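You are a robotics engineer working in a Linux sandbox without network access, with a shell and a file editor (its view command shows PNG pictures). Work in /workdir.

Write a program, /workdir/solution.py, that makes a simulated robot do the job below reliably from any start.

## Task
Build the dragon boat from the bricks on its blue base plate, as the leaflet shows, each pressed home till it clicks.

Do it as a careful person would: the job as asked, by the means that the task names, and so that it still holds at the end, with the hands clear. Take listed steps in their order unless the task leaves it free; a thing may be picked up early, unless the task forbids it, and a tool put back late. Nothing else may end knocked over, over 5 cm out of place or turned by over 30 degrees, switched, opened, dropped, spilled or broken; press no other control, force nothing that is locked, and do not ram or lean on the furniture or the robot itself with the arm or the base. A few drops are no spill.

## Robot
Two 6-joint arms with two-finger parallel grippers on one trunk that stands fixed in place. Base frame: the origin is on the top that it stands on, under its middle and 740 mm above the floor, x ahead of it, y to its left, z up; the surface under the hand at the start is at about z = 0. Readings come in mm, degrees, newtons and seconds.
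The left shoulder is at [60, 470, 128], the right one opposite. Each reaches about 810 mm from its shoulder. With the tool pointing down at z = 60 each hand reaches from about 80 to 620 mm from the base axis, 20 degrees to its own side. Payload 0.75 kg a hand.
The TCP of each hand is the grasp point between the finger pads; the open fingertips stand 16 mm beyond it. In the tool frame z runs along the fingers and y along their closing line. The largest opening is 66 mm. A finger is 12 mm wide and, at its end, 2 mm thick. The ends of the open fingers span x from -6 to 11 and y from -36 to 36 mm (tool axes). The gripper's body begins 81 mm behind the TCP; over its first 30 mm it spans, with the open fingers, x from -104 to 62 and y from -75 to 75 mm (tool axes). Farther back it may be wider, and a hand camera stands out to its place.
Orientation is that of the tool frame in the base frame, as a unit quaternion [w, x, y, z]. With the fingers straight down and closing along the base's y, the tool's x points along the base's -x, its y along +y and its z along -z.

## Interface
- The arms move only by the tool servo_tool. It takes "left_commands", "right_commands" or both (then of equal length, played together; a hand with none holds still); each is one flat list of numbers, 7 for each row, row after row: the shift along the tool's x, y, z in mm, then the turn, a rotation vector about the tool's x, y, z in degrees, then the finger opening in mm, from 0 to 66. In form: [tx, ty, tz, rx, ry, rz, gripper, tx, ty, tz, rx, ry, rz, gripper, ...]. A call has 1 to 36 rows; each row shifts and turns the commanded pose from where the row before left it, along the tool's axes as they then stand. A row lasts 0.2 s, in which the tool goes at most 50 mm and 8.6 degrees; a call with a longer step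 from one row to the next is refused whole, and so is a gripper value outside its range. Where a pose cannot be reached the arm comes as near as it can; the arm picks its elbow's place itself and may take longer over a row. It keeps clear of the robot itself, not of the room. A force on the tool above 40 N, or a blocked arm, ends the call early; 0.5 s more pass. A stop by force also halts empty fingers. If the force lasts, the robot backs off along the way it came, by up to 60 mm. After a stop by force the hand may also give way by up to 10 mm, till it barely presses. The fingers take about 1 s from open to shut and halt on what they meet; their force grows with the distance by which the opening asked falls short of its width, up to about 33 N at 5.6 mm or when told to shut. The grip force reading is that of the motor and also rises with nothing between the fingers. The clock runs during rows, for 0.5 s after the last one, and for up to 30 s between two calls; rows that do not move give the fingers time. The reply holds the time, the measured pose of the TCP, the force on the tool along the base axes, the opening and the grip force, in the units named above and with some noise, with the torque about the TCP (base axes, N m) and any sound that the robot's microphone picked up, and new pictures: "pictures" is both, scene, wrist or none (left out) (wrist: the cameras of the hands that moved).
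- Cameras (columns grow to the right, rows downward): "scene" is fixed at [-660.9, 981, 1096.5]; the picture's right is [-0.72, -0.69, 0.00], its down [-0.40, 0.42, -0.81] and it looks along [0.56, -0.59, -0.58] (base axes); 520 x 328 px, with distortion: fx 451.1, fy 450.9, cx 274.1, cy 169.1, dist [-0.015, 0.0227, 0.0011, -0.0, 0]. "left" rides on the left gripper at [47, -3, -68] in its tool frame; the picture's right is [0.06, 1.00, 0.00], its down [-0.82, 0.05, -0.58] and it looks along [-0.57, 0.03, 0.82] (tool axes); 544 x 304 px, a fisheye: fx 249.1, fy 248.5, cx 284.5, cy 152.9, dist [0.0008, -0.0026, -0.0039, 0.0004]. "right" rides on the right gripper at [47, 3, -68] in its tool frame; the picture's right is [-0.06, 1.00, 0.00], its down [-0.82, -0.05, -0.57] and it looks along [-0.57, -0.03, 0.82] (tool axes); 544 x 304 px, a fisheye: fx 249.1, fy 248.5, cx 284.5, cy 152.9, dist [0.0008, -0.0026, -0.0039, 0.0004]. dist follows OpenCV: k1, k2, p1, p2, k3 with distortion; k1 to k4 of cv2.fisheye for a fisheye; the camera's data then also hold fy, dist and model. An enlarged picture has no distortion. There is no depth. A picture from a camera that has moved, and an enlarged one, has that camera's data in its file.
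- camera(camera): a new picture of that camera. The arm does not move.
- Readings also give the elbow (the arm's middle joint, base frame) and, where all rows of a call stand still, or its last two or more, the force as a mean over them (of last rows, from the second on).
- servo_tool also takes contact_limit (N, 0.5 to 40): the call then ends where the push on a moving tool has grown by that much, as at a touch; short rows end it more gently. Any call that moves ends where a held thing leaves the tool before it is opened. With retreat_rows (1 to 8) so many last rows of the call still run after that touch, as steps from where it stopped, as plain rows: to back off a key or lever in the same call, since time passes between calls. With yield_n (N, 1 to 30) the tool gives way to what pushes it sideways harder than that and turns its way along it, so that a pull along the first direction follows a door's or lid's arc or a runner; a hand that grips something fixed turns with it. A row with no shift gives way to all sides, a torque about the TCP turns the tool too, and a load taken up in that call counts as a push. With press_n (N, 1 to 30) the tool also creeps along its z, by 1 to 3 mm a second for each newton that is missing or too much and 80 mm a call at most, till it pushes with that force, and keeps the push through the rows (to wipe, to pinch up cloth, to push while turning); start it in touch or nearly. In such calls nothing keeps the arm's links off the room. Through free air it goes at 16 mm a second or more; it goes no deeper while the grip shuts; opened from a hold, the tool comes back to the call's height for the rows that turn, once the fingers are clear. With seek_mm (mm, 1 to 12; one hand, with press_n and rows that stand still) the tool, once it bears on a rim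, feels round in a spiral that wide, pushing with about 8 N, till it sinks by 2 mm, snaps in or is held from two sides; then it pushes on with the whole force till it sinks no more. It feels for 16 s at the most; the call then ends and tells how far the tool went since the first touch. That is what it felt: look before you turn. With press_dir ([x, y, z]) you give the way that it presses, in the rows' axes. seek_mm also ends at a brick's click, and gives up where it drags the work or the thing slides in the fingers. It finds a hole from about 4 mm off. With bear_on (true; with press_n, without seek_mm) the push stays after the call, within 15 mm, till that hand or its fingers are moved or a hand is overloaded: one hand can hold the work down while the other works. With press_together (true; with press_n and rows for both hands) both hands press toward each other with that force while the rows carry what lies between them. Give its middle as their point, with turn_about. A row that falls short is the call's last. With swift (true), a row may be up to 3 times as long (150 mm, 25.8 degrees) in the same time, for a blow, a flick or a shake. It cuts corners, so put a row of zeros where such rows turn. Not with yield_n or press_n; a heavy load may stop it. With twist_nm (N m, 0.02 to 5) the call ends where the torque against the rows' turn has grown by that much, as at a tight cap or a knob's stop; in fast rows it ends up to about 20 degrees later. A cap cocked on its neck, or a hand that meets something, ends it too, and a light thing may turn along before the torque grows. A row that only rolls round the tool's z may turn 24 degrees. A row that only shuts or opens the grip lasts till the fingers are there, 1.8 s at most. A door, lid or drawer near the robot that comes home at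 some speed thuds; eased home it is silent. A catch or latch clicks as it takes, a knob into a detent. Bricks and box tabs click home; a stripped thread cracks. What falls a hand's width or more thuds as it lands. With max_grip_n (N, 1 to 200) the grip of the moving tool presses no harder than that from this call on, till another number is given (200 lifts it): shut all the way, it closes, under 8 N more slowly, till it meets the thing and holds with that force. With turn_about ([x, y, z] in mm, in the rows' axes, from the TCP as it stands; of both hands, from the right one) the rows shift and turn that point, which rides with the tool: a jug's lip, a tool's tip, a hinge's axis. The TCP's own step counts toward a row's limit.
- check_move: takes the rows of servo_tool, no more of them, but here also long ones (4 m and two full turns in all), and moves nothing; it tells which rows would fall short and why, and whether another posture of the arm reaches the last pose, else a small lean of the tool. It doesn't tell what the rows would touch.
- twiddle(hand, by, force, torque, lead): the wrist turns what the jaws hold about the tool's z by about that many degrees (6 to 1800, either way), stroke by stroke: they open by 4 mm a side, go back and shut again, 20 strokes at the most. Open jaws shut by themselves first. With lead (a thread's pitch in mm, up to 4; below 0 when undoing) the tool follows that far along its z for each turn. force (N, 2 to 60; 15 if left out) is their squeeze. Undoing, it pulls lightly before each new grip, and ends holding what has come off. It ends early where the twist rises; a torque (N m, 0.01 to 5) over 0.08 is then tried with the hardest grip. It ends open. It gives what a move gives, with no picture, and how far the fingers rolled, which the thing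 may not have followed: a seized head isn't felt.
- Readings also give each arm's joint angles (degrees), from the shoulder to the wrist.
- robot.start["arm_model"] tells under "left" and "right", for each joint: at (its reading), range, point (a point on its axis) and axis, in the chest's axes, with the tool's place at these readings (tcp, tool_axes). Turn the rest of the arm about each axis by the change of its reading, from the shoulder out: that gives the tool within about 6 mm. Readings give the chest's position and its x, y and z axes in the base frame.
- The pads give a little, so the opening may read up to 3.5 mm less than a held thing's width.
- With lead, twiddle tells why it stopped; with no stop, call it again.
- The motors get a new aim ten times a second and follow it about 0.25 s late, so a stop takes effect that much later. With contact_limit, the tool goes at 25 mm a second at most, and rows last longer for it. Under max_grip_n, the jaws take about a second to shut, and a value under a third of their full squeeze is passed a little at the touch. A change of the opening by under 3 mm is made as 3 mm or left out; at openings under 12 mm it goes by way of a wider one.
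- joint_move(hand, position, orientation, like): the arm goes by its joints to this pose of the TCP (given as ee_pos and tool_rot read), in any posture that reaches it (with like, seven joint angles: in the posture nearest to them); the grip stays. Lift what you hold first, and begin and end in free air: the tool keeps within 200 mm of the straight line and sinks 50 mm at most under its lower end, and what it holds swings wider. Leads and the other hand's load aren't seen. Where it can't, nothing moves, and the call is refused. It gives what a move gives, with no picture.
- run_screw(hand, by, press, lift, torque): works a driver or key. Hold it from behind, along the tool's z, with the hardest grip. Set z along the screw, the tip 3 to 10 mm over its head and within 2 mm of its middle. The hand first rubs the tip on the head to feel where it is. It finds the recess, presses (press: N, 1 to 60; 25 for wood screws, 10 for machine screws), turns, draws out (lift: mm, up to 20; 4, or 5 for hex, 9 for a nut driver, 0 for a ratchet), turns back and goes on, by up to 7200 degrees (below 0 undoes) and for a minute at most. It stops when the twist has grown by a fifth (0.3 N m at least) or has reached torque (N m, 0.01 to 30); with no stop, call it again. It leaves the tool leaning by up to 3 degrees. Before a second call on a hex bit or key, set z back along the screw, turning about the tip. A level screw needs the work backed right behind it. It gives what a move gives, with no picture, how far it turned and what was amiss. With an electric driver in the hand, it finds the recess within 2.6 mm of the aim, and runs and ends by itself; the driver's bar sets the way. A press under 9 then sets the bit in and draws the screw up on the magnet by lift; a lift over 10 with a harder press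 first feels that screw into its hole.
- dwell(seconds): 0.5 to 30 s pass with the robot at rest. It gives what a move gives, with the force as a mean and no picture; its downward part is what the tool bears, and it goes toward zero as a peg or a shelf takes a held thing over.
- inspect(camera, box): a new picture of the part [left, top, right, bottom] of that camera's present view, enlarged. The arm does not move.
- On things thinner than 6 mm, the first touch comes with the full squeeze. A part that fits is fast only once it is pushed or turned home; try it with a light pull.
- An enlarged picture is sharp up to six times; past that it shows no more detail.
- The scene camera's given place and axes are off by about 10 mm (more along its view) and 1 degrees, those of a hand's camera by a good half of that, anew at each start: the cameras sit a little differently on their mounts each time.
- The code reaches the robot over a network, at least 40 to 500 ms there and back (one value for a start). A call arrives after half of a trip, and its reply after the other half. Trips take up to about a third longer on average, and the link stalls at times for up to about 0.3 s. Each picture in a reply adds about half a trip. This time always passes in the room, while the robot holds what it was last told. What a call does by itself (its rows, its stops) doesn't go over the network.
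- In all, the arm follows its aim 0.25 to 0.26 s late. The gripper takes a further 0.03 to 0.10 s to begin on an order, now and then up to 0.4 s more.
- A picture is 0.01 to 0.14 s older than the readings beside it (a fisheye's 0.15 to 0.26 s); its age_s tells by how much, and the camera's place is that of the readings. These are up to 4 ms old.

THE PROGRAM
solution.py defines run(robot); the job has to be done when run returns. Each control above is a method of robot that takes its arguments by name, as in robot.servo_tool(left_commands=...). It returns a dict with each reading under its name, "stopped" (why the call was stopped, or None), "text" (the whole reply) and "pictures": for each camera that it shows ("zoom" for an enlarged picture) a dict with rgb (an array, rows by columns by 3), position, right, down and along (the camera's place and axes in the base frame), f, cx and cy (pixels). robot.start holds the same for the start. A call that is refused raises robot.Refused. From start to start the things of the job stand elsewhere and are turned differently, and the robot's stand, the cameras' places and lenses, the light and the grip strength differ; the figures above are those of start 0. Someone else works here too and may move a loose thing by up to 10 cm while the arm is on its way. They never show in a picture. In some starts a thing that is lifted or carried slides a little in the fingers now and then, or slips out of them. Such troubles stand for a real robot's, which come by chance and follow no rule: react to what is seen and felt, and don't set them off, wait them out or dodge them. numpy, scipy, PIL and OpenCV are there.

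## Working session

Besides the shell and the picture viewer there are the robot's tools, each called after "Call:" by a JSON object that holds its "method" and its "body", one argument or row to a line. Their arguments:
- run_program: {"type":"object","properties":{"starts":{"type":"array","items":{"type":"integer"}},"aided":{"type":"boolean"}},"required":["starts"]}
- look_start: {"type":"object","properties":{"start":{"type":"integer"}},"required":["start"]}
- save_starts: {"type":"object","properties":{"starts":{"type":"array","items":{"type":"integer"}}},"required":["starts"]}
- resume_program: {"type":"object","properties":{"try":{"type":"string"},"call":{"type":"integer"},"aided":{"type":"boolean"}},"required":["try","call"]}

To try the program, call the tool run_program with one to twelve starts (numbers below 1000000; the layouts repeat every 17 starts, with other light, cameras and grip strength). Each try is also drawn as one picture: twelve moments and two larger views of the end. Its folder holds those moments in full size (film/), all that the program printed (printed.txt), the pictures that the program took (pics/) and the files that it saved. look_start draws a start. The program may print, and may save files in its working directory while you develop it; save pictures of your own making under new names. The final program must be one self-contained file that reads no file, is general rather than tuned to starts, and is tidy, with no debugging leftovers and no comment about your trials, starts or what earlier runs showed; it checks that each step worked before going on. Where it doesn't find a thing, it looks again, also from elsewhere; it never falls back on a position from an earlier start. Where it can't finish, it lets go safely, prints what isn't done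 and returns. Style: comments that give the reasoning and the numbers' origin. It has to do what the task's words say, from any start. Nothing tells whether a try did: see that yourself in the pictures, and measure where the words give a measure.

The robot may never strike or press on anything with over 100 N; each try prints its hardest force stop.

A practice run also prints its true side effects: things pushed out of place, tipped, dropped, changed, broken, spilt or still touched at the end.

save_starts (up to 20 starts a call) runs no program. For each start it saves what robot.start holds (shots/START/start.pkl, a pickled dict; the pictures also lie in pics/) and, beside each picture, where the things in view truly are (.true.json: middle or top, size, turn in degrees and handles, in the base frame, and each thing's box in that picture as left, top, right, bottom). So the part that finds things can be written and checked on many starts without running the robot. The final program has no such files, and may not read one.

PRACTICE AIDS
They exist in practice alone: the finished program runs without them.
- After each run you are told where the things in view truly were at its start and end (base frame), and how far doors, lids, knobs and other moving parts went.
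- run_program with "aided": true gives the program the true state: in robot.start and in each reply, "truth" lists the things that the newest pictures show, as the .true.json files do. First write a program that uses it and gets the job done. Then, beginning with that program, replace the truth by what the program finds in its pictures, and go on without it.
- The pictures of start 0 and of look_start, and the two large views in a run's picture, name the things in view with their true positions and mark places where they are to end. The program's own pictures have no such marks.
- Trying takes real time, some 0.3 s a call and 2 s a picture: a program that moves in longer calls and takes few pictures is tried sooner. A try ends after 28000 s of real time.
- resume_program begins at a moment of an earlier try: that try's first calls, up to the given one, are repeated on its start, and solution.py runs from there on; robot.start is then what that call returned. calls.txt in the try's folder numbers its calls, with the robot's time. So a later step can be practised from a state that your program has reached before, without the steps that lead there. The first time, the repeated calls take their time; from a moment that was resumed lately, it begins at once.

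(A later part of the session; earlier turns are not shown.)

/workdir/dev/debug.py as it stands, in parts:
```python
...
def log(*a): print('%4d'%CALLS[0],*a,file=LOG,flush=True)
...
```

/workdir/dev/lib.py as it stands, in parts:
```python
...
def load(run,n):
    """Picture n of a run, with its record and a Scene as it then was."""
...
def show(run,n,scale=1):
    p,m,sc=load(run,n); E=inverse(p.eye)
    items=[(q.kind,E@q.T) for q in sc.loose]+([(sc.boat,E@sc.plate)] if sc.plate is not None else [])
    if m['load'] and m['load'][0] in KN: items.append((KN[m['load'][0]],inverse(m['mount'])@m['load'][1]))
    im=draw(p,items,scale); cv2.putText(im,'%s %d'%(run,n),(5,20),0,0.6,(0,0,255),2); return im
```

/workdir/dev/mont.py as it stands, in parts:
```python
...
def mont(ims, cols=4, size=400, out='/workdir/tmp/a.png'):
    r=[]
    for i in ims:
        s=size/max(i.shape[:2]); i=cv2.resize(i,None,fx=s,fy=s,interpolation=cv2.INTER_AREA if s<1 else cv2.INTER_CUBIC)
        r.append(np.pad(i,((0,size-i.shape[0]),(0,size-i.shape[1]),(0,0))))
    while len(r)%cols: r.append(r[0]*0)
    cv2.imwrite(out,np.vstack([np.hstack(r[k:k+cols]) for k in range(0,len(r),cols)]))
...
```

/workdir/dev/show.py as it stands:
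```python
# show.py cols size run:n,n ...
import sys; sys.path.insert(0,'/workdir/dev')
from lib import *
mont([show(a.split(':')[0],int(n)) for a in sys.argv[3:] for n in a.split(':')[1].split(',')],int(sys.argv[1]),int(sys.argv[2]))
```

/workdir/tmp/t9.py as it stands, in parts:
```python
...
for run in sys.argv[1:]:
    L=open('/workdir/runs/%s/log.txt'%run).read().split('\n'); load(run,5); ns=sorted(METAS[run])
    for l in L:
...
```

```bash
cd /workdir && sed -n '/press .* orange/,/BUILT/p' runs/024_start33/log.txt | awk '/press/{n++} n>=2' | sed 's/hand \[[^]]*\]//; s/lead.*//' | cut -c1-110 | head -120
```

```text
1002 press right orange 1x2 brick
1005     rel [ 1.4  1.7 27.6  0.4 -2.  -0. ]  q 0.89 0.70 plate [195.5 -48.   10.2 -91.3]
1008     rel [ 1.5  0.7  7.9  0.2  0.3 -0.2]  q 0.88 0.69 plate [195.4 -47.7  10.3 -91.3]
1009    touch F [1.7, -0.2, 8.8]
1010     rel [ 1.2  0.9  4.   0.1 -0.1 -0.2]  q 0.89 0.69 plate [195.3 -47.9  10.  -91.4]
1011    rub * [-2.1 -1.4] -> [ 0.9  0.3  3.9 -0.2] 
1012    rub   [-1.4 -0.5] -> [0.8 0.2 3.6 0.3] 
1013    push 14 F [-2.5, -6.6, 20.7] [0.9 0.8 3.5 0.3] fast 19 t2370
1014    push 20 F [-1.7, -3.5, 26.5] [0.8 0.8 3.4 0.3] fast 19 t2372
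1015    push 26 F [-1.0, -5.3, 29.5] [0.8 0.7 3.2 0.3] fast 19 t2375
1020     rel [ 0.4 -0.3  8.5 -0.4  0.3 -0. ]  q 0.88 0.65 plate [195.8 -48.    9.7 -91.4]
1021    touch F [0.8, 0.7, 7.6]
1022     rel [ 1.6  1.   3.9  0.4 -0.2 -0.1]  q 0.87 0.70 plate [195.1 -47.7   9.9 -91.3]
1023    rub * [-2.4 -1.6] -> [1.1 0.9 3.9 0.2] 
1024    rub   [-1.5 -1.3] -> [-0.2  0.7  4.  -0. ] 
1025    send servo_tool t2389 ['heard: pop']
1025    rub   [ 0.4 -1.1] -> [-0.3  0.6  4.1 -0. ] 
1026    rub   [ 0.6 -1. ] -> [-0.4  0.5  4.1 -0. ] 
1027    send servo_tool t2392 ['heard: click']
1027    rub   [ 0.8 -0.9] -> [ 1.6 -0.8  4.1 -0. ] 
1028    rub * [-3.5  1.1] -> [ 0.8 -0.2  4.1  0.2] 
1029    send servo_tool t2396 ['heard: pop']
1029    rub   [-2.2  0.2] -> [-3.4 -0.4  3.9  0.1] 
1030    rub   [2.9 0.5] -> [-0.9 -0.4  4.1  0.4] 
1031    rub   [0.  0.9] -> [-0.8 -0.4  4.1  0. ] 
1032    rub   [-0.1  0.9] -> [-0.9 -0.2  4.1  0. ] 
1033     rel [-0.6  0.   3.7  0.7  0.   0.1]  q 0.84 0.66 plate [195.4 -47.7   9.8 -91.4]
1034    bear 1.5 [-0.7  0.1  3.7  0.2]
1035    rub * [1.5 1.4] -> [-0.7  0.   3.7  0.2] 
1036    rub   [1.1 1.1] -> [ 1.7 -0.7  3.8 -0.1] 
1037    send servo_tool t2409 ['heard: click']
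1037    rub   [-2.1  1.8] -> [ 1.3  0.2  4.  -0.1] 
1038    send servo_tool t2411 ['heard: pop']
1038    rub   [-1.7  0.8] -> [-0.6  0.8  3.9  0.1] 
1039    rub   [ 1.1 -0.1] -> [-0.   0.8  3.9  0.2] 
1040    send servo_tool t2414 ['heard: click']
1040    rub * [ 1.7 -1.4] -> [ 1.7  0.3  3.9 -0.2] 
1041    rub   [-1.3 -0.4] -> [ 1.2  0.7  3.8 -0.2] 
1042    rub   [-0.5 -1.1] -> [ 1.1  0.8  3.7 -0.2] 
1043    rub   [-0.4 -1.2] -> [1.1 0.7 3.6 0.3] 
1044    rub   [-0.3 -1.2] -> [1.1 0.5 3.5 0.1] 
1045    rub * [-1.7 -2.1] -> [0.8 0.6 3.5 0.2] 
1046    rub   [-1.1 -1.9] -> [ 0.3  0.5  3.5 -0.1] 
1047    rub   [-0.4 -1.8] -> [ 0.1  0.2  3.5 -0.1] 
1048    rub   [-0.2 -1.5] -> [ 0.5 -0.4  3.8  0. ] 
1049    rub   [-0.8 -0.7] -> [ 0.5 -0.5  3.9  0. ] 
1050    rub * [-2.3  0.9] -> [ 0.6 -0.3  3.8  0.4] 
1051    send servo_tool t2434 ['heard: pop']
1051    rub   [-2.   0.4] -> [-1.7 -0.4  3.7  0.4] 
1052    rub   [1.3 0.6] -> [-0.7 -0.1  3.7  0.2] 
1053     rel [-0.6  0.1  3.7  0.5  0.1  0.1]  q 0.83 0.65 plate [194.8 -47.6   9.7 -91.3]
1057     rel [ 1.  -0.9  7.9 -0.1  0.1  0.2]  q 0.85 0.65 plate [195.2 -47.9   9.6 -91.3]
1058    touch F [0.2, -0.5, 5.8]
1059     rel [ 1.3  1.2  3.6  0.6 -0.2  0.2]  q 0.82 0.68 plate [194.9 -47.8   9.6 -91.4]
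1060    rub * [-2.  -1.9] -> [1.  1.1 3.5 0. ] 
1061    rub   [-1.3 -1.5] -> [ 0.6  0.8  3.4 -0.2] 
1062    rub   [-0.9 -1.2] -> [-0.3  0.8  3.5 -0.1] 
1063    rub   [ 0.5 -1.3] -> [-0.4  0.7  3.5 -0.1] 
1064    rub   [ 0.7 -1.1] -> [-0.5  0.6  3.6 -0.1] 
1065    rub * [-1.  -1.5] -> [-0.3  0.6  3.6  0. ] 
1066    rub   [-0.9 -1. ] -> [-0.4  0.6  3.6  0. ] 
1067    rub   [-0.8 -1. ] -> [-2.1  0.7  3.8  0. ] 
1068    rub   [ 1.6 -0.9] -> [-1.  -0.1  4.   0. ] 
1069     rel [-1.3  0.2  4.1 -1.2  0.7 -0. ]  q 0.82 0.68 plate [194.8 -47.3  10.  -91.3]
1070    bear 1.5 [-1.2  0.1  4.2 -0.4]
1071    rub * [2.1 1.2] -> [0.4 1.1 3.9 0.4] 
1072    rub   [-0.8 -0.6] -> [0.3 0.6 3.9 0.2] 
1073    rub   [-0.6  0.5] -> [0.3 0.7 3.9 0.2] 
1074    send servo_tool t2470 ['heard: click']
1074    rub * [ 1.3 -1.4] -> [1.2 0.6 4.1 0.1] 
1075    rub   [-0.5 -1. ] -> [1.2 0.5 4.  0.1] 
1076    rub   [-0.5 -1. ] -> [1.1 0.5 3.9 0.1] 
1077    rub   [-0.4 -1. ] -> [ 1.1  0.5  4.  -0.2] 
1078    rub   [-0.3 -1. ] -> [1.1 0.6 4.1 0.1] 
1079    rub * [-1.7 -2.2] -> [1.  0.6 4.  0.3] 
1080    send servo_tool t2480 ['heard: pop']
1080    rub   [-1.3 -1.8] -> [0.2 0.7 3.9 0.1] 
1081    rub   [-0.2 -2. ] -> [0.3 0.5 4.  0.3] 
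1082    rub   [-0.4 -1.8] -> [0.4 0.  4.1 0.3] 
1083    rub   [-0.6 -1.3] -> [ 0.2 -0.5  4.2 -0.1] 
1084    rub * [-1.9  1. ] -> [ 0.2 -0.4  4.1  0.1] 
1085    rub   [-1.6  0.6] -> [-1.5 -0.2  4.1  0.3] 
1086    rub   [1.  0.3] -> [-0.4 -0.1  3.9  0.6] 
1087    rub   [-1.   0.1] -> [-0.4  0.1  3.9  0.1] 
1088    rub   [-1.  -0.1] -> [-1.2 -0.5  3.9 -0.2] 
1089     rel [-1.1 -0.1  3.8 -1.   0.5 -0.2]  q 0.83 0.67 plate [194.6 -47.8   9.6 -91.5]
1093     rel [ 0.6  0.3  7.3 -0.  -0.5  0. ]  q 0.84 0.70 plate [194.6 -47.4  10.2 -91.4]
1094    touch F [0.7, 3.2, 1.2]
1095     rel [ 1.5 -0.8  3.9  0.   0.4 -0. ]  q 0.83 0.66 plate [194.5 -47.8   9.8 -91.3]
1096    rub * [-2.4  1.2] -> [-1.1  1.1  3.9 -0.2] 
1097    rub   [ 1.5 -1.4] -> [-0.2  0.   3.7 -0.2] 
1098    rub * [-1.7 -0. ] -> [-0.7  0.   3.6 -0.3] 
1099     rel [-1.1 -0.2  3.8  0.   1.  -0.2]  q 0.84 0.68 plate [195.  -47.6  10.  -91.4]
1100    bear 1.5 [-2.5 -0.1  3.8 -0.2]
1101    rub * [3.5 1.2] -> [-0.3  0.5  3.9  0.1] 
1102    rub   [0.7 0.7] -> [1.2 1.  4.1 0. ] 
1103    rub   [-1.7 -0.3] -> [-0.1  0.7  3.9 -0. ] 
1104    rub * [ 1.9 -1.2] -> [ 0.1  0.4  3.9 -0.2] 
1105    send servo_tool t2520 ['heard: click']
1105    rub   [ 1.2 -0.6] -> [ 3.1 -0.5  4.1  0. ] 
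1106    rub   [-2.7  0.6] -> [-0.5 -0.3  4.  -0.2] 
1107    rub   [1.9 0.4] -> [ 0.6 -0.4  4.1  0.1] 
1108    rub   [0.6 0.7] -> [ 1.5 -0.   3.9  0.2] 
1109    rub * [-2.4 -1.2] -> [-0.4 -0.4  4.2 -0. ] 
1110    rub   [ 0.8 -0.7] -> [ 0.2 -0.7  4.   0.1] 
1111    rub * [-2.   1.2] -> [-0.9  0.6  3.8  0.1] 
1112    rub   [ 0.1 -1.1] -> [-0.9  0.6  3.8  0.1] 
1113    rub   [ 0.1 -1.1] -> [-1.1  0.4  3.8 -0.2] 
1114    rub   [ 0.4 -0.9] -> [-0.5  0.1  3.8 -0.1] 
1115    send servo_tool t2537 ['heard: pop']
1115    rub   [-0.9 -0.2] -> [-0.8  0.2  3.8 -0.1] 
1116     rel [-1.2 -0.4  3.7 -0.8  1.7  0.9]  q 0.78 0.67 plate [196.7 -48.4   9.9 -92.4]
1117   !! press_home the orange 1x2 brick does not find its studs
1121 find_boat [196.3 -48.9   9.    0.4  -0.5 -92.4]
1121 press right orange 1x2 brick
1124     rel [ 1.3 -2.8 31.4  0.   0.2 -0.1]  q 0.82 0.66 plate [197.1 -48.6   9.8 -92.4]
1126     rel [ 2.2  1.1  6.9  0.1 -0.2  0.1]  q 0.84 0.68 plate [196.5 -48.4  10.1 -92.3]
1127    touch F [-0.2, -0.1, 4.5]
1128     rel [-0.8  1.   3.5  0.1  0.1  0. ]  q 0.83 0.67 plate [196.4 -48.1  10.  -92.3]
1129    rub * [ 1.3 -1.8] -> [-0.7  0.9  3.5  0.2] 
```

```bash
cd /workdir && cat > tmp/t11.py <<'E'
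exec(open('/workdir/dev/lib.py').read())
ims=[]
for a in sys.argv[1:]:
    run,n=a.split(':'); p,m,sc=load(run,int(n)); ims.append(show(run,int(n),2)[:900,100:1000])
mont(ims,2,750)
E
python tmp/t11.py 024_start33:1010 024_start33:1005
```

```text
(no output)
```

View /workdir/tmp/a.png

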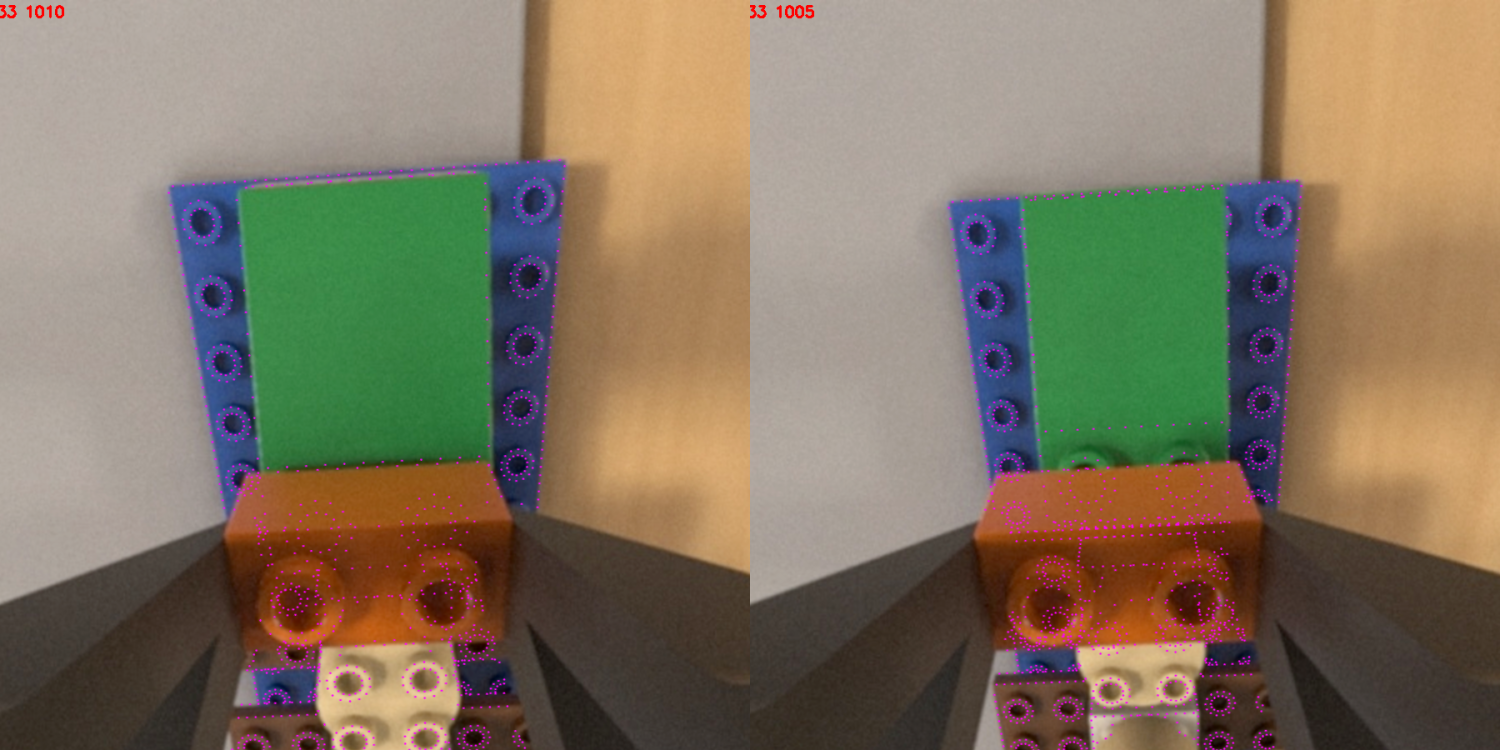

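```bash
cd /workdir && cat > tmp/t12.py <<'E'
import glob,re,sys,numpy as np
np.set_printoptions(precision=1,suppress=True,linewidth=200)
R={}
for d in sorted(glob.glob('/workdir/runs/%s_*'%sys.argv[1])):
    for l in open(d+'/log.txt'):
        w=l.split()
        if w[1]=='press': z0=None
        if w[1]=='touch': tz=True; fz=float(re.findall(r'\[(.*?)\]',l)[0].split(',')[2])
        if w[1]=='rel' and 'tz' in dir() and tz: z0=float(re.findall(r'\[(.*?)\]',l)[0].split()[2]); tz=False
        if w[1] in('rub','rel'): last=np.array(re.findall(r'\[(.*?)\]',l)[1 if w[1]=='rub' else 0].split()[:3],float)
        if w[1]=='push' and l.count('[')>1: at=np.array(re.findall(r'\[(.*?)\]',l)[1].split()[:3],float)
        if w[1]=='BUILT': R.setdefault(int(w[2]),[]).append((d[-2:],last,at,z0,fz))
for k in map(int,sys.argv[2:]):
    print('#',k,' '.join('%s:(%.1f %.1f %.1f|z0 %.1f F%.0f)'%(s,*l,z0,f) for s,l,a,z0,f in R[k]))
for k in R: print(k,np.mean([e[1] for e in R[k]],0),np.std([e[1] for e in R[k]],0),'F %.1f'%np.mean([e[4] for e in R[k]]),end=' | ' if k%2 else '\n')
E
python tmp/t12.py 024 17 19 20; sed -n '/press .* orange/,/BUILT/p' runs/024_start33/log.txt | awk '/press/{n++} n>=2' | sed 's/hand \[[^]]*\]//; s/lead.*//' | cut -c1-110 | tail -n +121 | tail -14;  sed -n '/press .* orange/,/BUILT/p' runs/024_start46/log.txt | awk '/press/{n++} n>=2' | sed 's/hand \[[^]]*\]//; s/lead.*//; s/plate.*//' | cut -c1-80
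```

```text
# 17 21:(-1.0 -0.3 2.2|z0 3.5 F7) 30:(-0.7 0.1 2.4|z0 3.4 F8) 31:(0.6 0.1 3.3|z0 3.7 F2) 33:(0.0 0.8 3.4|z0 4.1 F3) 35:(-0.4 -0.4 2.5|z0 3.3 F6) 42:(0.4 0.3 1.1|z0 3.6 F8) 43:(0.0 -0.3 3.3|z0 4.0 F7) 45:(-0.1 -0.2 3.1|z0 4.0 F7) 46:(0.1 -0.0 3.4|z0 3.7 F1)
# 19 21:(-0.0 -0.5 3.0|z0 4.2 F10) 30:(0.1 1.1 3.5|z0 4.6 F7) 31:(0.3 -0.0 3.0|z0 3.0 F4) 33:(-0.1 0.1 3.0|z0 3.7 F7) 35:(0.7 -0.1 3.3|z0 3.3 F3) 42:(-0.1 0.2 3.0|z0 4.4 F9) 43:(-0.3 0.2 3.2|z0 4.0 F9) 45:(0.3 -0.1 3.3|z0 3.3 F4) 46:(0.3 -0.6 3.3|z0 4.1 F8)
# 20 21:(-0.5 -0.4 2.6|z0 3.8 F7) 30:(-0.2 1.1 2.6|z0 4.0 F6) 31:(-0.2 -0.3 2.6|z0 3.9 F6) 33:(0.5 -0.5 3.1|z0 3.5 F4) 35:(-0.8 0.5 1.6|z0 3.2 F6) 42:(-0.6 -0.1 2.2|z0 3.3 F7) 43:(-0.9 0.1 3.4|z0 4.2 F5) 45:(0.1 0.2 2.8|z0 3.6 F5) 46:(-0.7 0.4 2.5|z0 3.8 F8)
1 [-0.2 -0.1  3.5] [0.3 0.3 0.1] F 6.1 | 2 [-0.2 -0.1  3.2] [0.2 0.2 0.2] F 4.9
3 [-0.5 -0.   3.1] [0.5 0.2 0.2] F 6.4 | 4 [-0.4 -0.1  3.3] [0.5 0.3 0.2] F 4.7
5 [0.1 0.1 3.4] [0.3 0.2 0.1] F 6.6 | 6 [-0.1  0.1  3. ] [0.2 0.2 0.3] F 7.3
7 [-0.  -0.2  3.2] [0.3 0.3 0.3] F 6.1 | 8 [0.2 0.  3.2] [0.2 0.2 0.3] F 5.3
9 [-0.5 -0.1  3.1] [0.3 0.2 0.3] F 6.9 | 10 [-0.1 -0.1  3.2] [0.4 0.2 0.2] F 6.2
11 [-0.1  0.   3.4] [0.3 0.2 0.2] F 5.9 | 12 [ 0.4 -0.1  2.9] [0.3 0.2 0.3] F 5.9
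13 [-0.2 -0.1  3.2] [0.3 0.2 0.3] F 7.3 | 14 [-0.4  0.1  3. ] [0.3 0.4 0.3] F 5.3
15 [ 0.3 -0.   3. ] [0.4 0.3 0.2] F 4.0 | 16 [0.3 0.  3.2] [0.4 0.3 0.2] F 3.7
17 [-0.1  0.   2.7] [0.5 0.4 0.7] F 5.5 | 18 [0.1 0.1 2.9] [0.3 0.3 0.3] F 4.7
19 [0.1 0.  3.2] [0.3 0.5 0.2] F 6.9 | 20 [-0.4  0.1  2.6] [0.4 0.5 0.5] F 6.1
1130    send servo_tool t2563 ['heard: click']
1130    rub   [ 1.1 -1.3] -> [ 0.5 -0.5  3.1  0. ] 
1131    push 14 F [0.8, 0.3, 14.3] [ 0.   0.4 -0.4 -0.3] fast 19 t2566
1132    push 20 F [-0.9, 0.7, 20.9] [-0.1  0.4 -0.6 -0.3] fast 19 t2568
1133    send servo_tool t2571 ['heard: click']
1133    push 26 F [-0.9, -0.7, 25.8] [-0.2  0.5 -1.2 -0.3] fast 20 t2571
1137   BUILT 20 [ 0.3 -0.2  0.9  0.   0.2  0.3] fast 20 t2577 0.87
 757 press right orange 1x2 brick
 761     rel [ 0.9  1.6 28.   0.1 -1.   0.2]  q 0.84 0.87 
 763     rel [ 1.   0.3  5.9 -0.  -0.  -0. ]  q 0.85 0.85 
 764    touch F [2.5, 6.2, 2.2]
 765     rel [ 1.6  0.   3.8 -0.   0.1 -0.1]  q 0.83 0.86 
 766    rub * [-2.6 -0.1] -> [ 0.6 -0.8  3.6  0. ] 
 767    rub   [-0.9  1.2] -> [-0.5  0.3  3.5 -0.3] 
 768    rub   [ 0.9 -0.6] -> [ 0.4  0.1  3.8 -0.2] 
 769    rub   [-0.9 -0.2] -> [-0.8 -0.3  3.9  0.1] 
 770    rub   [1.3 0.5] -> [ 0.8 -0.4  3.6 -0.2] 
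 771    rub * [-2.6  0.6] -> [ 0.1 -0.3  3.8 -0.2] 
 772    rub   [-1.4  0.4] -> [-1.6  0.2  4.3 -0.2] 
 773    rub   [ 1.2 -0.3] -> [ 0.8  0.7  4.2 -0.1] 
 774    rub   [-2.1 -0.9] -> [-1.   0.5  4.1  0.3] 
 775    rub   [ 0.2 -0.9] -> [-0.8 -0.8  3.8 -0.2] 
 776     rel [-0.7 -0.7  3.8  0.1  1.  -0.2]  q 0.83 0.82 
 777    bear 1.5 [-0.7 -0.8  3.8 -0.2]
 778    rub * [1.2 2.5] -> [ 0.2  0.   3.7 -0.2] 
 779    rub   [-0.4  1.3] -> [0.1 0.7 3.8 0.3] 
 780    rub * [ 1.6 -1.3] -> [ 0.7 -0.   3.8  0.2] 
 781    rub * [-1.3 -1.6] -> [ 0.2 -0.6  3.7 -0.2] 
 782    rub   [-0.6 -0.6] -> [-0.2 -1.   3.6 -0.2] 
 783    rub   [0.5 0.6] -> [ 0.7 -0.5  3.7 -0.2] 
 784    rub   [-1.1 -0.5] -> [ 0.3 -1.2  3.7  0.2] 
 785    rub   [-0.6  0.8] -> [-0.4 -0.8  3.7 -0.2] 
 786    rub * [-0.9  1.7] -> [-0.5 -0.5  3.7 -0.1] 
 787    rub   [-0.8  0.9] -> [-1.1  0.8  4.   0. ] 
 788    rub   [ 0.3 -1.3] -> [0.2 0.3 3.8 0. ] 
 789    rub   [-1.6 -0.4] -> [-0.3 -1.1  4.   0.1] 
 790    rub   [-0.8  1.5] -> [-0.8 -0.3  3.9 -0.1] 
 791     rel [-0.8 -0.3  3.8  0.4  1.1 -0. ]  q 0.84 0.83 
 795     rel [ 0.9  0.6  8.1  0.1  0.2 -0. ]  q 0.85 0.82 
 796    touch F [-0.6, -1.5, 8.2]
 797     rel [ 0.7  0.2  3.8  0.   0.2 -0.1]  q 0.84 0.83 
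 798    rub * [-1.6 -0.6] -> [-0.7  0.4  2.5 -0. ] 
 799    push 14 F [1.1, 0.5, 17.5] [-0.6  0.4 -0.4 -0. ] fast 19 t1737
 800    send servo_tool t1740 ['heard: click']
 800    push 20 F [2.6, 3.6, 23.9] [-0.8  0.5 -0.8 -0. ] fast 20 t1740
 804   BUILT 20 [-0.3  0.4  0.5 -0.2  0.  -0.1] fast 20 t1746 0.90
```

```bash
cd /workdir && cat > dev/traj.py <<'E'
# traj.py run:n ... : compact path of the press of brick n
import re,sys
for a in sys.argv[1:]:
    run,n=a.split(':'); out=''
    for l in open('/workdir/runs/%s/log.txt'%run):
        w=l.split(); b=[x.replace(',',' ').split() for x in re.findall(r'\[(.*?)\]',l)]
        f=lambda v:'(%s)'%' '.join('%.1f'%float(x) for x in v[:3])
        if w[1]=='press': out+='\n press '+w[2]
        elif w[1]=='touch': out+='\n  T%.0f '%float(b[0][2])
        elif w[1]=='rel' and float(b[0][2])<5.5: out+='V'+f(b[0])
        elif w[1]=='rub': out+=('*' if w[2]=='*' else '')+f(b[1])
        elif w[1]=='bear': out+=' bear '
        elif w[1]=='push': out+=' P%s'%w[2]+(f(b[1]) if len(b)>1 else '')
        elif w[1]=='send': out+=' {%s} '%l.split("['")[1][7:30].strip("']\n")
        elif w[1]=='!!': out+=' !!'+' '.join(w[3:])
        elif w[1]=='BUILT':
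            if w[2]==n: break
            out=''
    print(a,out)
E
python dev/traj.py 024_start33:13 024_start41:9 024_start43:18 024_start46:17 024_start42:7 024_start30:4
```

```text
024_start33:13  !!the green 2x2 slope lies otherwise than it was seen
 press left
  T2 V(2.9 0.5 4.7) bear *(-0.7 -0.0 4.8)(-0.1 -0.2 4.4)*(0.3 -0.2 3.9)(-2.2 -0.4 4.0)(-1.5 0.8 4.1)(-1.1 0.9 4.0)(-1.2 0.8 4.0)V(-0.0 -0.0 4.0) bear *(0.2 0.1 3.8)(1.1 0.6 3.6)(1.1 0.6 3.6)(-0.9 0.9 3.7)(-1.1 1.0 3.7)*(0.5 0.9 3.7)(0.5 0.9 3.7)(1.2 0.8 3.5)(1.3 0.8 3.5)(1.1 -0.5 3.5)*(1.0 -0.6 3.5)(-1.3 -0.8 3.6)(-0.8 -0.6 3.6)(-0.8 -0.7 3.6)(2.9 -0.1 3.5)*(1.4 0.2 3.5)(-0.3 0.0 3.7)(-0.7 -0.1 3.7)V(-0.1 -0.0 3.7)V(-0.1 -0.0 3.9)
  T4 V(1.8 1.6 4.9) bear *(-0.1 -0.0 3.6)*(-0.1 0.1 3.6) {click}  P14(-0.1 -0.0 0.7)
024_start41:9 
 press left
  T2 V(1.6 0.1 4.1)*(-1.4 0.5 4.2)(0.8 -0.8 4.1)(-0.7 -0.8 4.2)(-1.5 0.4 4.3)(0.3 0.6 4.1)*(-1.0 -1.0 4.0)(-1.7 -0.3 4.2)(0.7 0.6 4.1)(-1.3 -0.0 4.2)(0.1 0.5 4.4)V(-0.0 0.3 4.1) bear *(-0.0 0.6 3.7)*(0.1 0.1 3.9)(1.0 0.1 4.0)*(-1.0 -1.3 3.9)(1.0 0.6 4.0)(-0.0 -0.7 3.9)*(-2.5 0.1 3.8)(-0.7 -0.1 3.8)V(-1.3 -0.1 4.0)
  T6 V(2.0 0.8 4.2)*(-0.5 -0.2 3.2) {click}  P14(-0.5 0.1 -0.1)
024_start43:18 
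 press rightV(1.3 -0.6 4.6)
  T2 V(0.9 0.9 4.0)*(-1.1 0.1 3.8)(0.6 0.3 3.9)(-0.7 -0.3 3.9)(-0.6 0.5 3.9)(1.9 -0.2 4.0)*(-1.6 -0.1 4.1)(0.4 0.5 4.2)(-1.5 -0.1 4.4)(1.1 0.4 4.4)(-2.1 0.5 4.4)V(-1.9 0.2 4.1) bear *(-0.5 2.2 4.0)(2.5 -0.2 4.3)(-0.0 1.6 4.0)(-0.0 1.7 4.0)(0.1 -0.8 4.0)*(1.9 0.1 4.0)(-1.2 0.7 3.8)(1.8 0.3 4.1)(-0.5 0.4 3.9)(2.8 0.3 4.3)*(-0.7 -0.5 3.9)(0.7 -1.5 3.9)(-0.5 -0.6 4.0)(0.4 -0.9 4.0)(-1.9 -0.6 4.0)*(-0.5 0.1 3.9)(-2.1 0.5 3.9)(-0.4 -0.6 3.7)(-1.6 -0.1 4.0)(-0.2 0.8 3.9)V(-0.1 1.1 4.2)
  T9 V(1.0 -0.4 3.8)*(1.0 -0.3 3.8)(-0.2 0.1 2.7) {click}  P14(-0.1 0.1 -0.2)
024_start46:17 
 press left
  T1 V(1.1 -0.3 3.7)*(-0.2 0.3 3.8)(0.5 0.5 3.8)(0.3 -0.4 3.4)(-0.1 -0.6 3.4)(-0.0 -0.4 3.5)*(-1.5 -0.2 3.5)(-0.4 0.0 3.4)(-0.6 0.0 3.4)(-1.3 -0.0 3.6)(-0.6 -0.3 3.6)V(0.1 -0.0 3.4) {click}  P14(0.2 -0.1 -0.5)
024_start42:7 
 press right
  T3 V(2.2 0.1 4.2)*(-0.2 -0.6 4.2)(0.6 0.4 4.8)(-1.8 0.2 4.9)(0.6 -0.5 4.3)(0.6 -0.4 4.3)*(-1.5 1.3 5.2)(0.6 -1.7 4.8)(-0.3 -0.1 5.4)(-2.3 0.3 5.5)(0.6 0.3 5.3)V(0.5 0.2 5.4) bear *(2.4 0.1 4.9)(2.1 -0.8 4.3)(1.4 0.6 4.1)(-0.5 0.5 4.3)(2.4 -0.5 4.3)*(1.4 -0.9 4.0)(-0.5 -0.8 3.0) {click}  P14(-0.2 -0.8 -0.1)
024_start30:4 
 press left
  T6 V(1.6 -0.3 4.1)*(1.4 -0.2 4.1)(-1.7 -0.2 3.9)(-1.7 -0.2 3.4)(-1.4 -0.1 3.4)(-1.4 -0.1 3.3)*(-1.4 -0.1 3.3)(-1.4 -0.1 3.3)(-1.4 0.0 3.3)(-1.4 -0.0 3.3)(-1.0 -0.0 2.8) {click}  P14(-1.4 -0.1 0.1)
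```

```bash
cd /workdir && cat > tmp/t13.py <<'E'
import glob,re,sys,numpy as np
rows=[]
for d in sorted(glob.glob('/workdir/runs/%s_*'%sys.argv[1])):
    cur=None
    for l in open(d+'/log.txt'):
        w=l.split()
        if w[1]=='touch': cur=dict(F=float(re.findall(r'\[(.*?)\]',l)[0].split(',')[2]),n=0,bear=0,z=None); rows.append(cur)
        elif cur and w[1]=='rel' and cur['z'] is None: cur['z']=float(re.findall(r'\[(.*?)\]',l)[0].split()[2])
        elif cur and w[1]=='rub': cur['n']+=1
        elif cur and w[1]=='bear' and not cur['n']: cur['bear']=1
        elif w[1]=='BUILT': cur=None
for lo,hi in ((-9,1),(1,3),(3,4),(4,5),(5,6),(6,7),(7,8),(8,10),(10,30)):
    s=[r for r in rows if lo<=r['F']<hi]
    print(lo,hi,len(s),'nobear',sorted(r['n'] for r in s if not r['bear']),'bear',sorted(r['n'] for r in s if r['bear']))
E
python tmp/t13.py 024 | sed 's/, / /g'
```

```text
-9 1 13 nobear [0 0 0 1 3 4 10 17 23 27] bear [1 2 8]
1 3 20 nobear [0 0 0 0 1 1 1 4 5 5 18 18 23 25 26 30 30] bear [6 7 25]
3 4 14 nobear [0 0 0 0 1 1 1 1 2 3 17] bear [1 2 12]
4 5 28 nobear [0 0 0 0 0 0 0 0 1 1 1 1 1 1 1 1 1 1 2 2 2 2 3] bear [1 1 2 2 2]
5 6 28 nobear [0 0 0 0 0 1 1 1 1 1 1 1 2 2 2 2 3 3 5 6 6 7 9 10 27] bear [1 2 4]
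6 7 39 nobear [0 1 1 1 1 1 1 1 1 1 1 1 1 1 1 1 1 2 2 2 2 2 2 2 2 2 2 2 2 2 2 2 3 4 5] bear [1 2 3 3]
7 8 25 nobear [0 1 1 1 1 1 1 1 2 2 2 2 2 2 2 2 2 3 7 28] bear [1 1 2 2 9]
8 10 31 nobear [0 1 1 1 1 1 1 1 1 1 1 1 1 1 2 2 2 2 2 2 2 2 2 2 3 5 5] bear [1 1 2 2]
10 30 9 nobear [1 2 2 3 3 3 4] bear [3 6]
```

```bash
cd /workdir && awk '$1>=281 && $1<=335' runs/024_start33/log.txt | cut -c1-170; ls runs/024_start33/p0{29,30,31,32}* | tr '\n' ' '; python dev/show.py 3 420 024_start33:$(ls runs/024_start33/p0{29,30,31,32}* | sed 's/.*p0//; s/.jpg//' | tail -6 | paste -sd,)
```

```text
 281     held [ 0.  -0.1 -0.4 -0.2  0. ] q 0.93 g 30.4
 281 press left red 2x4 brick
 284     rel [ 3.3  1.8 32.8  0.6  1.   0.2] hand [ 0.1 -0.1 -0.4 -0.1  0. ] q 0.91 0.98 plate [196.8 -36.8   8.7 -90.6]
 291     rel [ 1.   0.4 26.2  0.   0.3 -0.1] hand [ 0.1 -0.1 -0.4 -0.1  0. ] q 0.91 0.98 plate [196.3 -36.5   8.7 -90.6]
 295     rel [ 0.2 -0.1  3.  -0.2 -0.3  0.1] hand [ 0.  -0.1  3.2 -0.5 -0. ] q 0.91 0.95 plate [196.2 -39.5   8.7 -90.8]
 297     rel [ 0.1 -0.   3.  -0.1 -0.3  0. ] hand [ 0.1 -0.1  3.2 -0.5 -0. ] q 0.92 0.95 plate [197.1 -41.5  12.9 -90.7]
 300     rel [ 0.1 -0.   3.  -0.1 -0.3  0.1] hand [ 0.  -0.1  3.2 -0.5 -0.1] q 0.91 0.94 plate [196.9 -42.3  18.3 -90.8]
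 302     rel [ 0.2 -0.   3.  -0.  -0.4  0. ] hand [ 0.  -0.1  3.2 -0.6 -0.1] q 0.92 0.94 plate [195.9 -44.8  22.3 -90.9]
 303    touch F [-2.5, 9.6, -1.8]
 304     rel [ 0.1 -0.   3.  -0.  -0.3  0.1] hand [ 0.  -0.1  3.2 -0.6 -0.1] q 0.92 0.94 plate [195.4 -45.6  19.4 -91. ]
 305    push 14 F [-1.3, 7.9, 8.9] [-1.  -0.5 -6.9  0.1] fast 2 t794
 306    push 20 F [2.0, -5.9, 17.2] [-0.9 -0.3 -7.1  0. ] fast 2 t797
 307    push 26 F [1.5, -6.4, 22.8] [-0.8 -0.2 -7.9  0. ] fast 2 t799
 309    send servo_tool t802 ['heard: click']
 309    push 32 F [-1.7, 6.8, 23.5] [-1.3 -0.1 -9.9  0.1] fast 3 t802
 317   !! press_home the boat is not where it was seen
 322 find_boat [194.3 -44.8   9.   -0.1  -0.2 -91. ]
 325   BUILT 3 [ 0.3  0.1  0.4  0.3 -0.4 -0. ] fast 3 t851 0.51
 325 take left yellow 2x4 brick [364.5  23.4  10.6] up [0. 0. 1.] yaw -91 tilt -0 rel -0
runs/024_start33/p0291.jpg runs/024_start33/p0295.jpg runs/024_start33/p0297.jpg runs/024_start33/p0300.jpg runs/024_start33/p0302.jpg runs/024_start33/p0304.jpg runs/024_start33/p0308.jpg runs/024_start33/p0317.jpg runs/024_start33/p0322.jpg runs/024_start33/p0325.jpg runs/024_start33/p0329.jpg 
```

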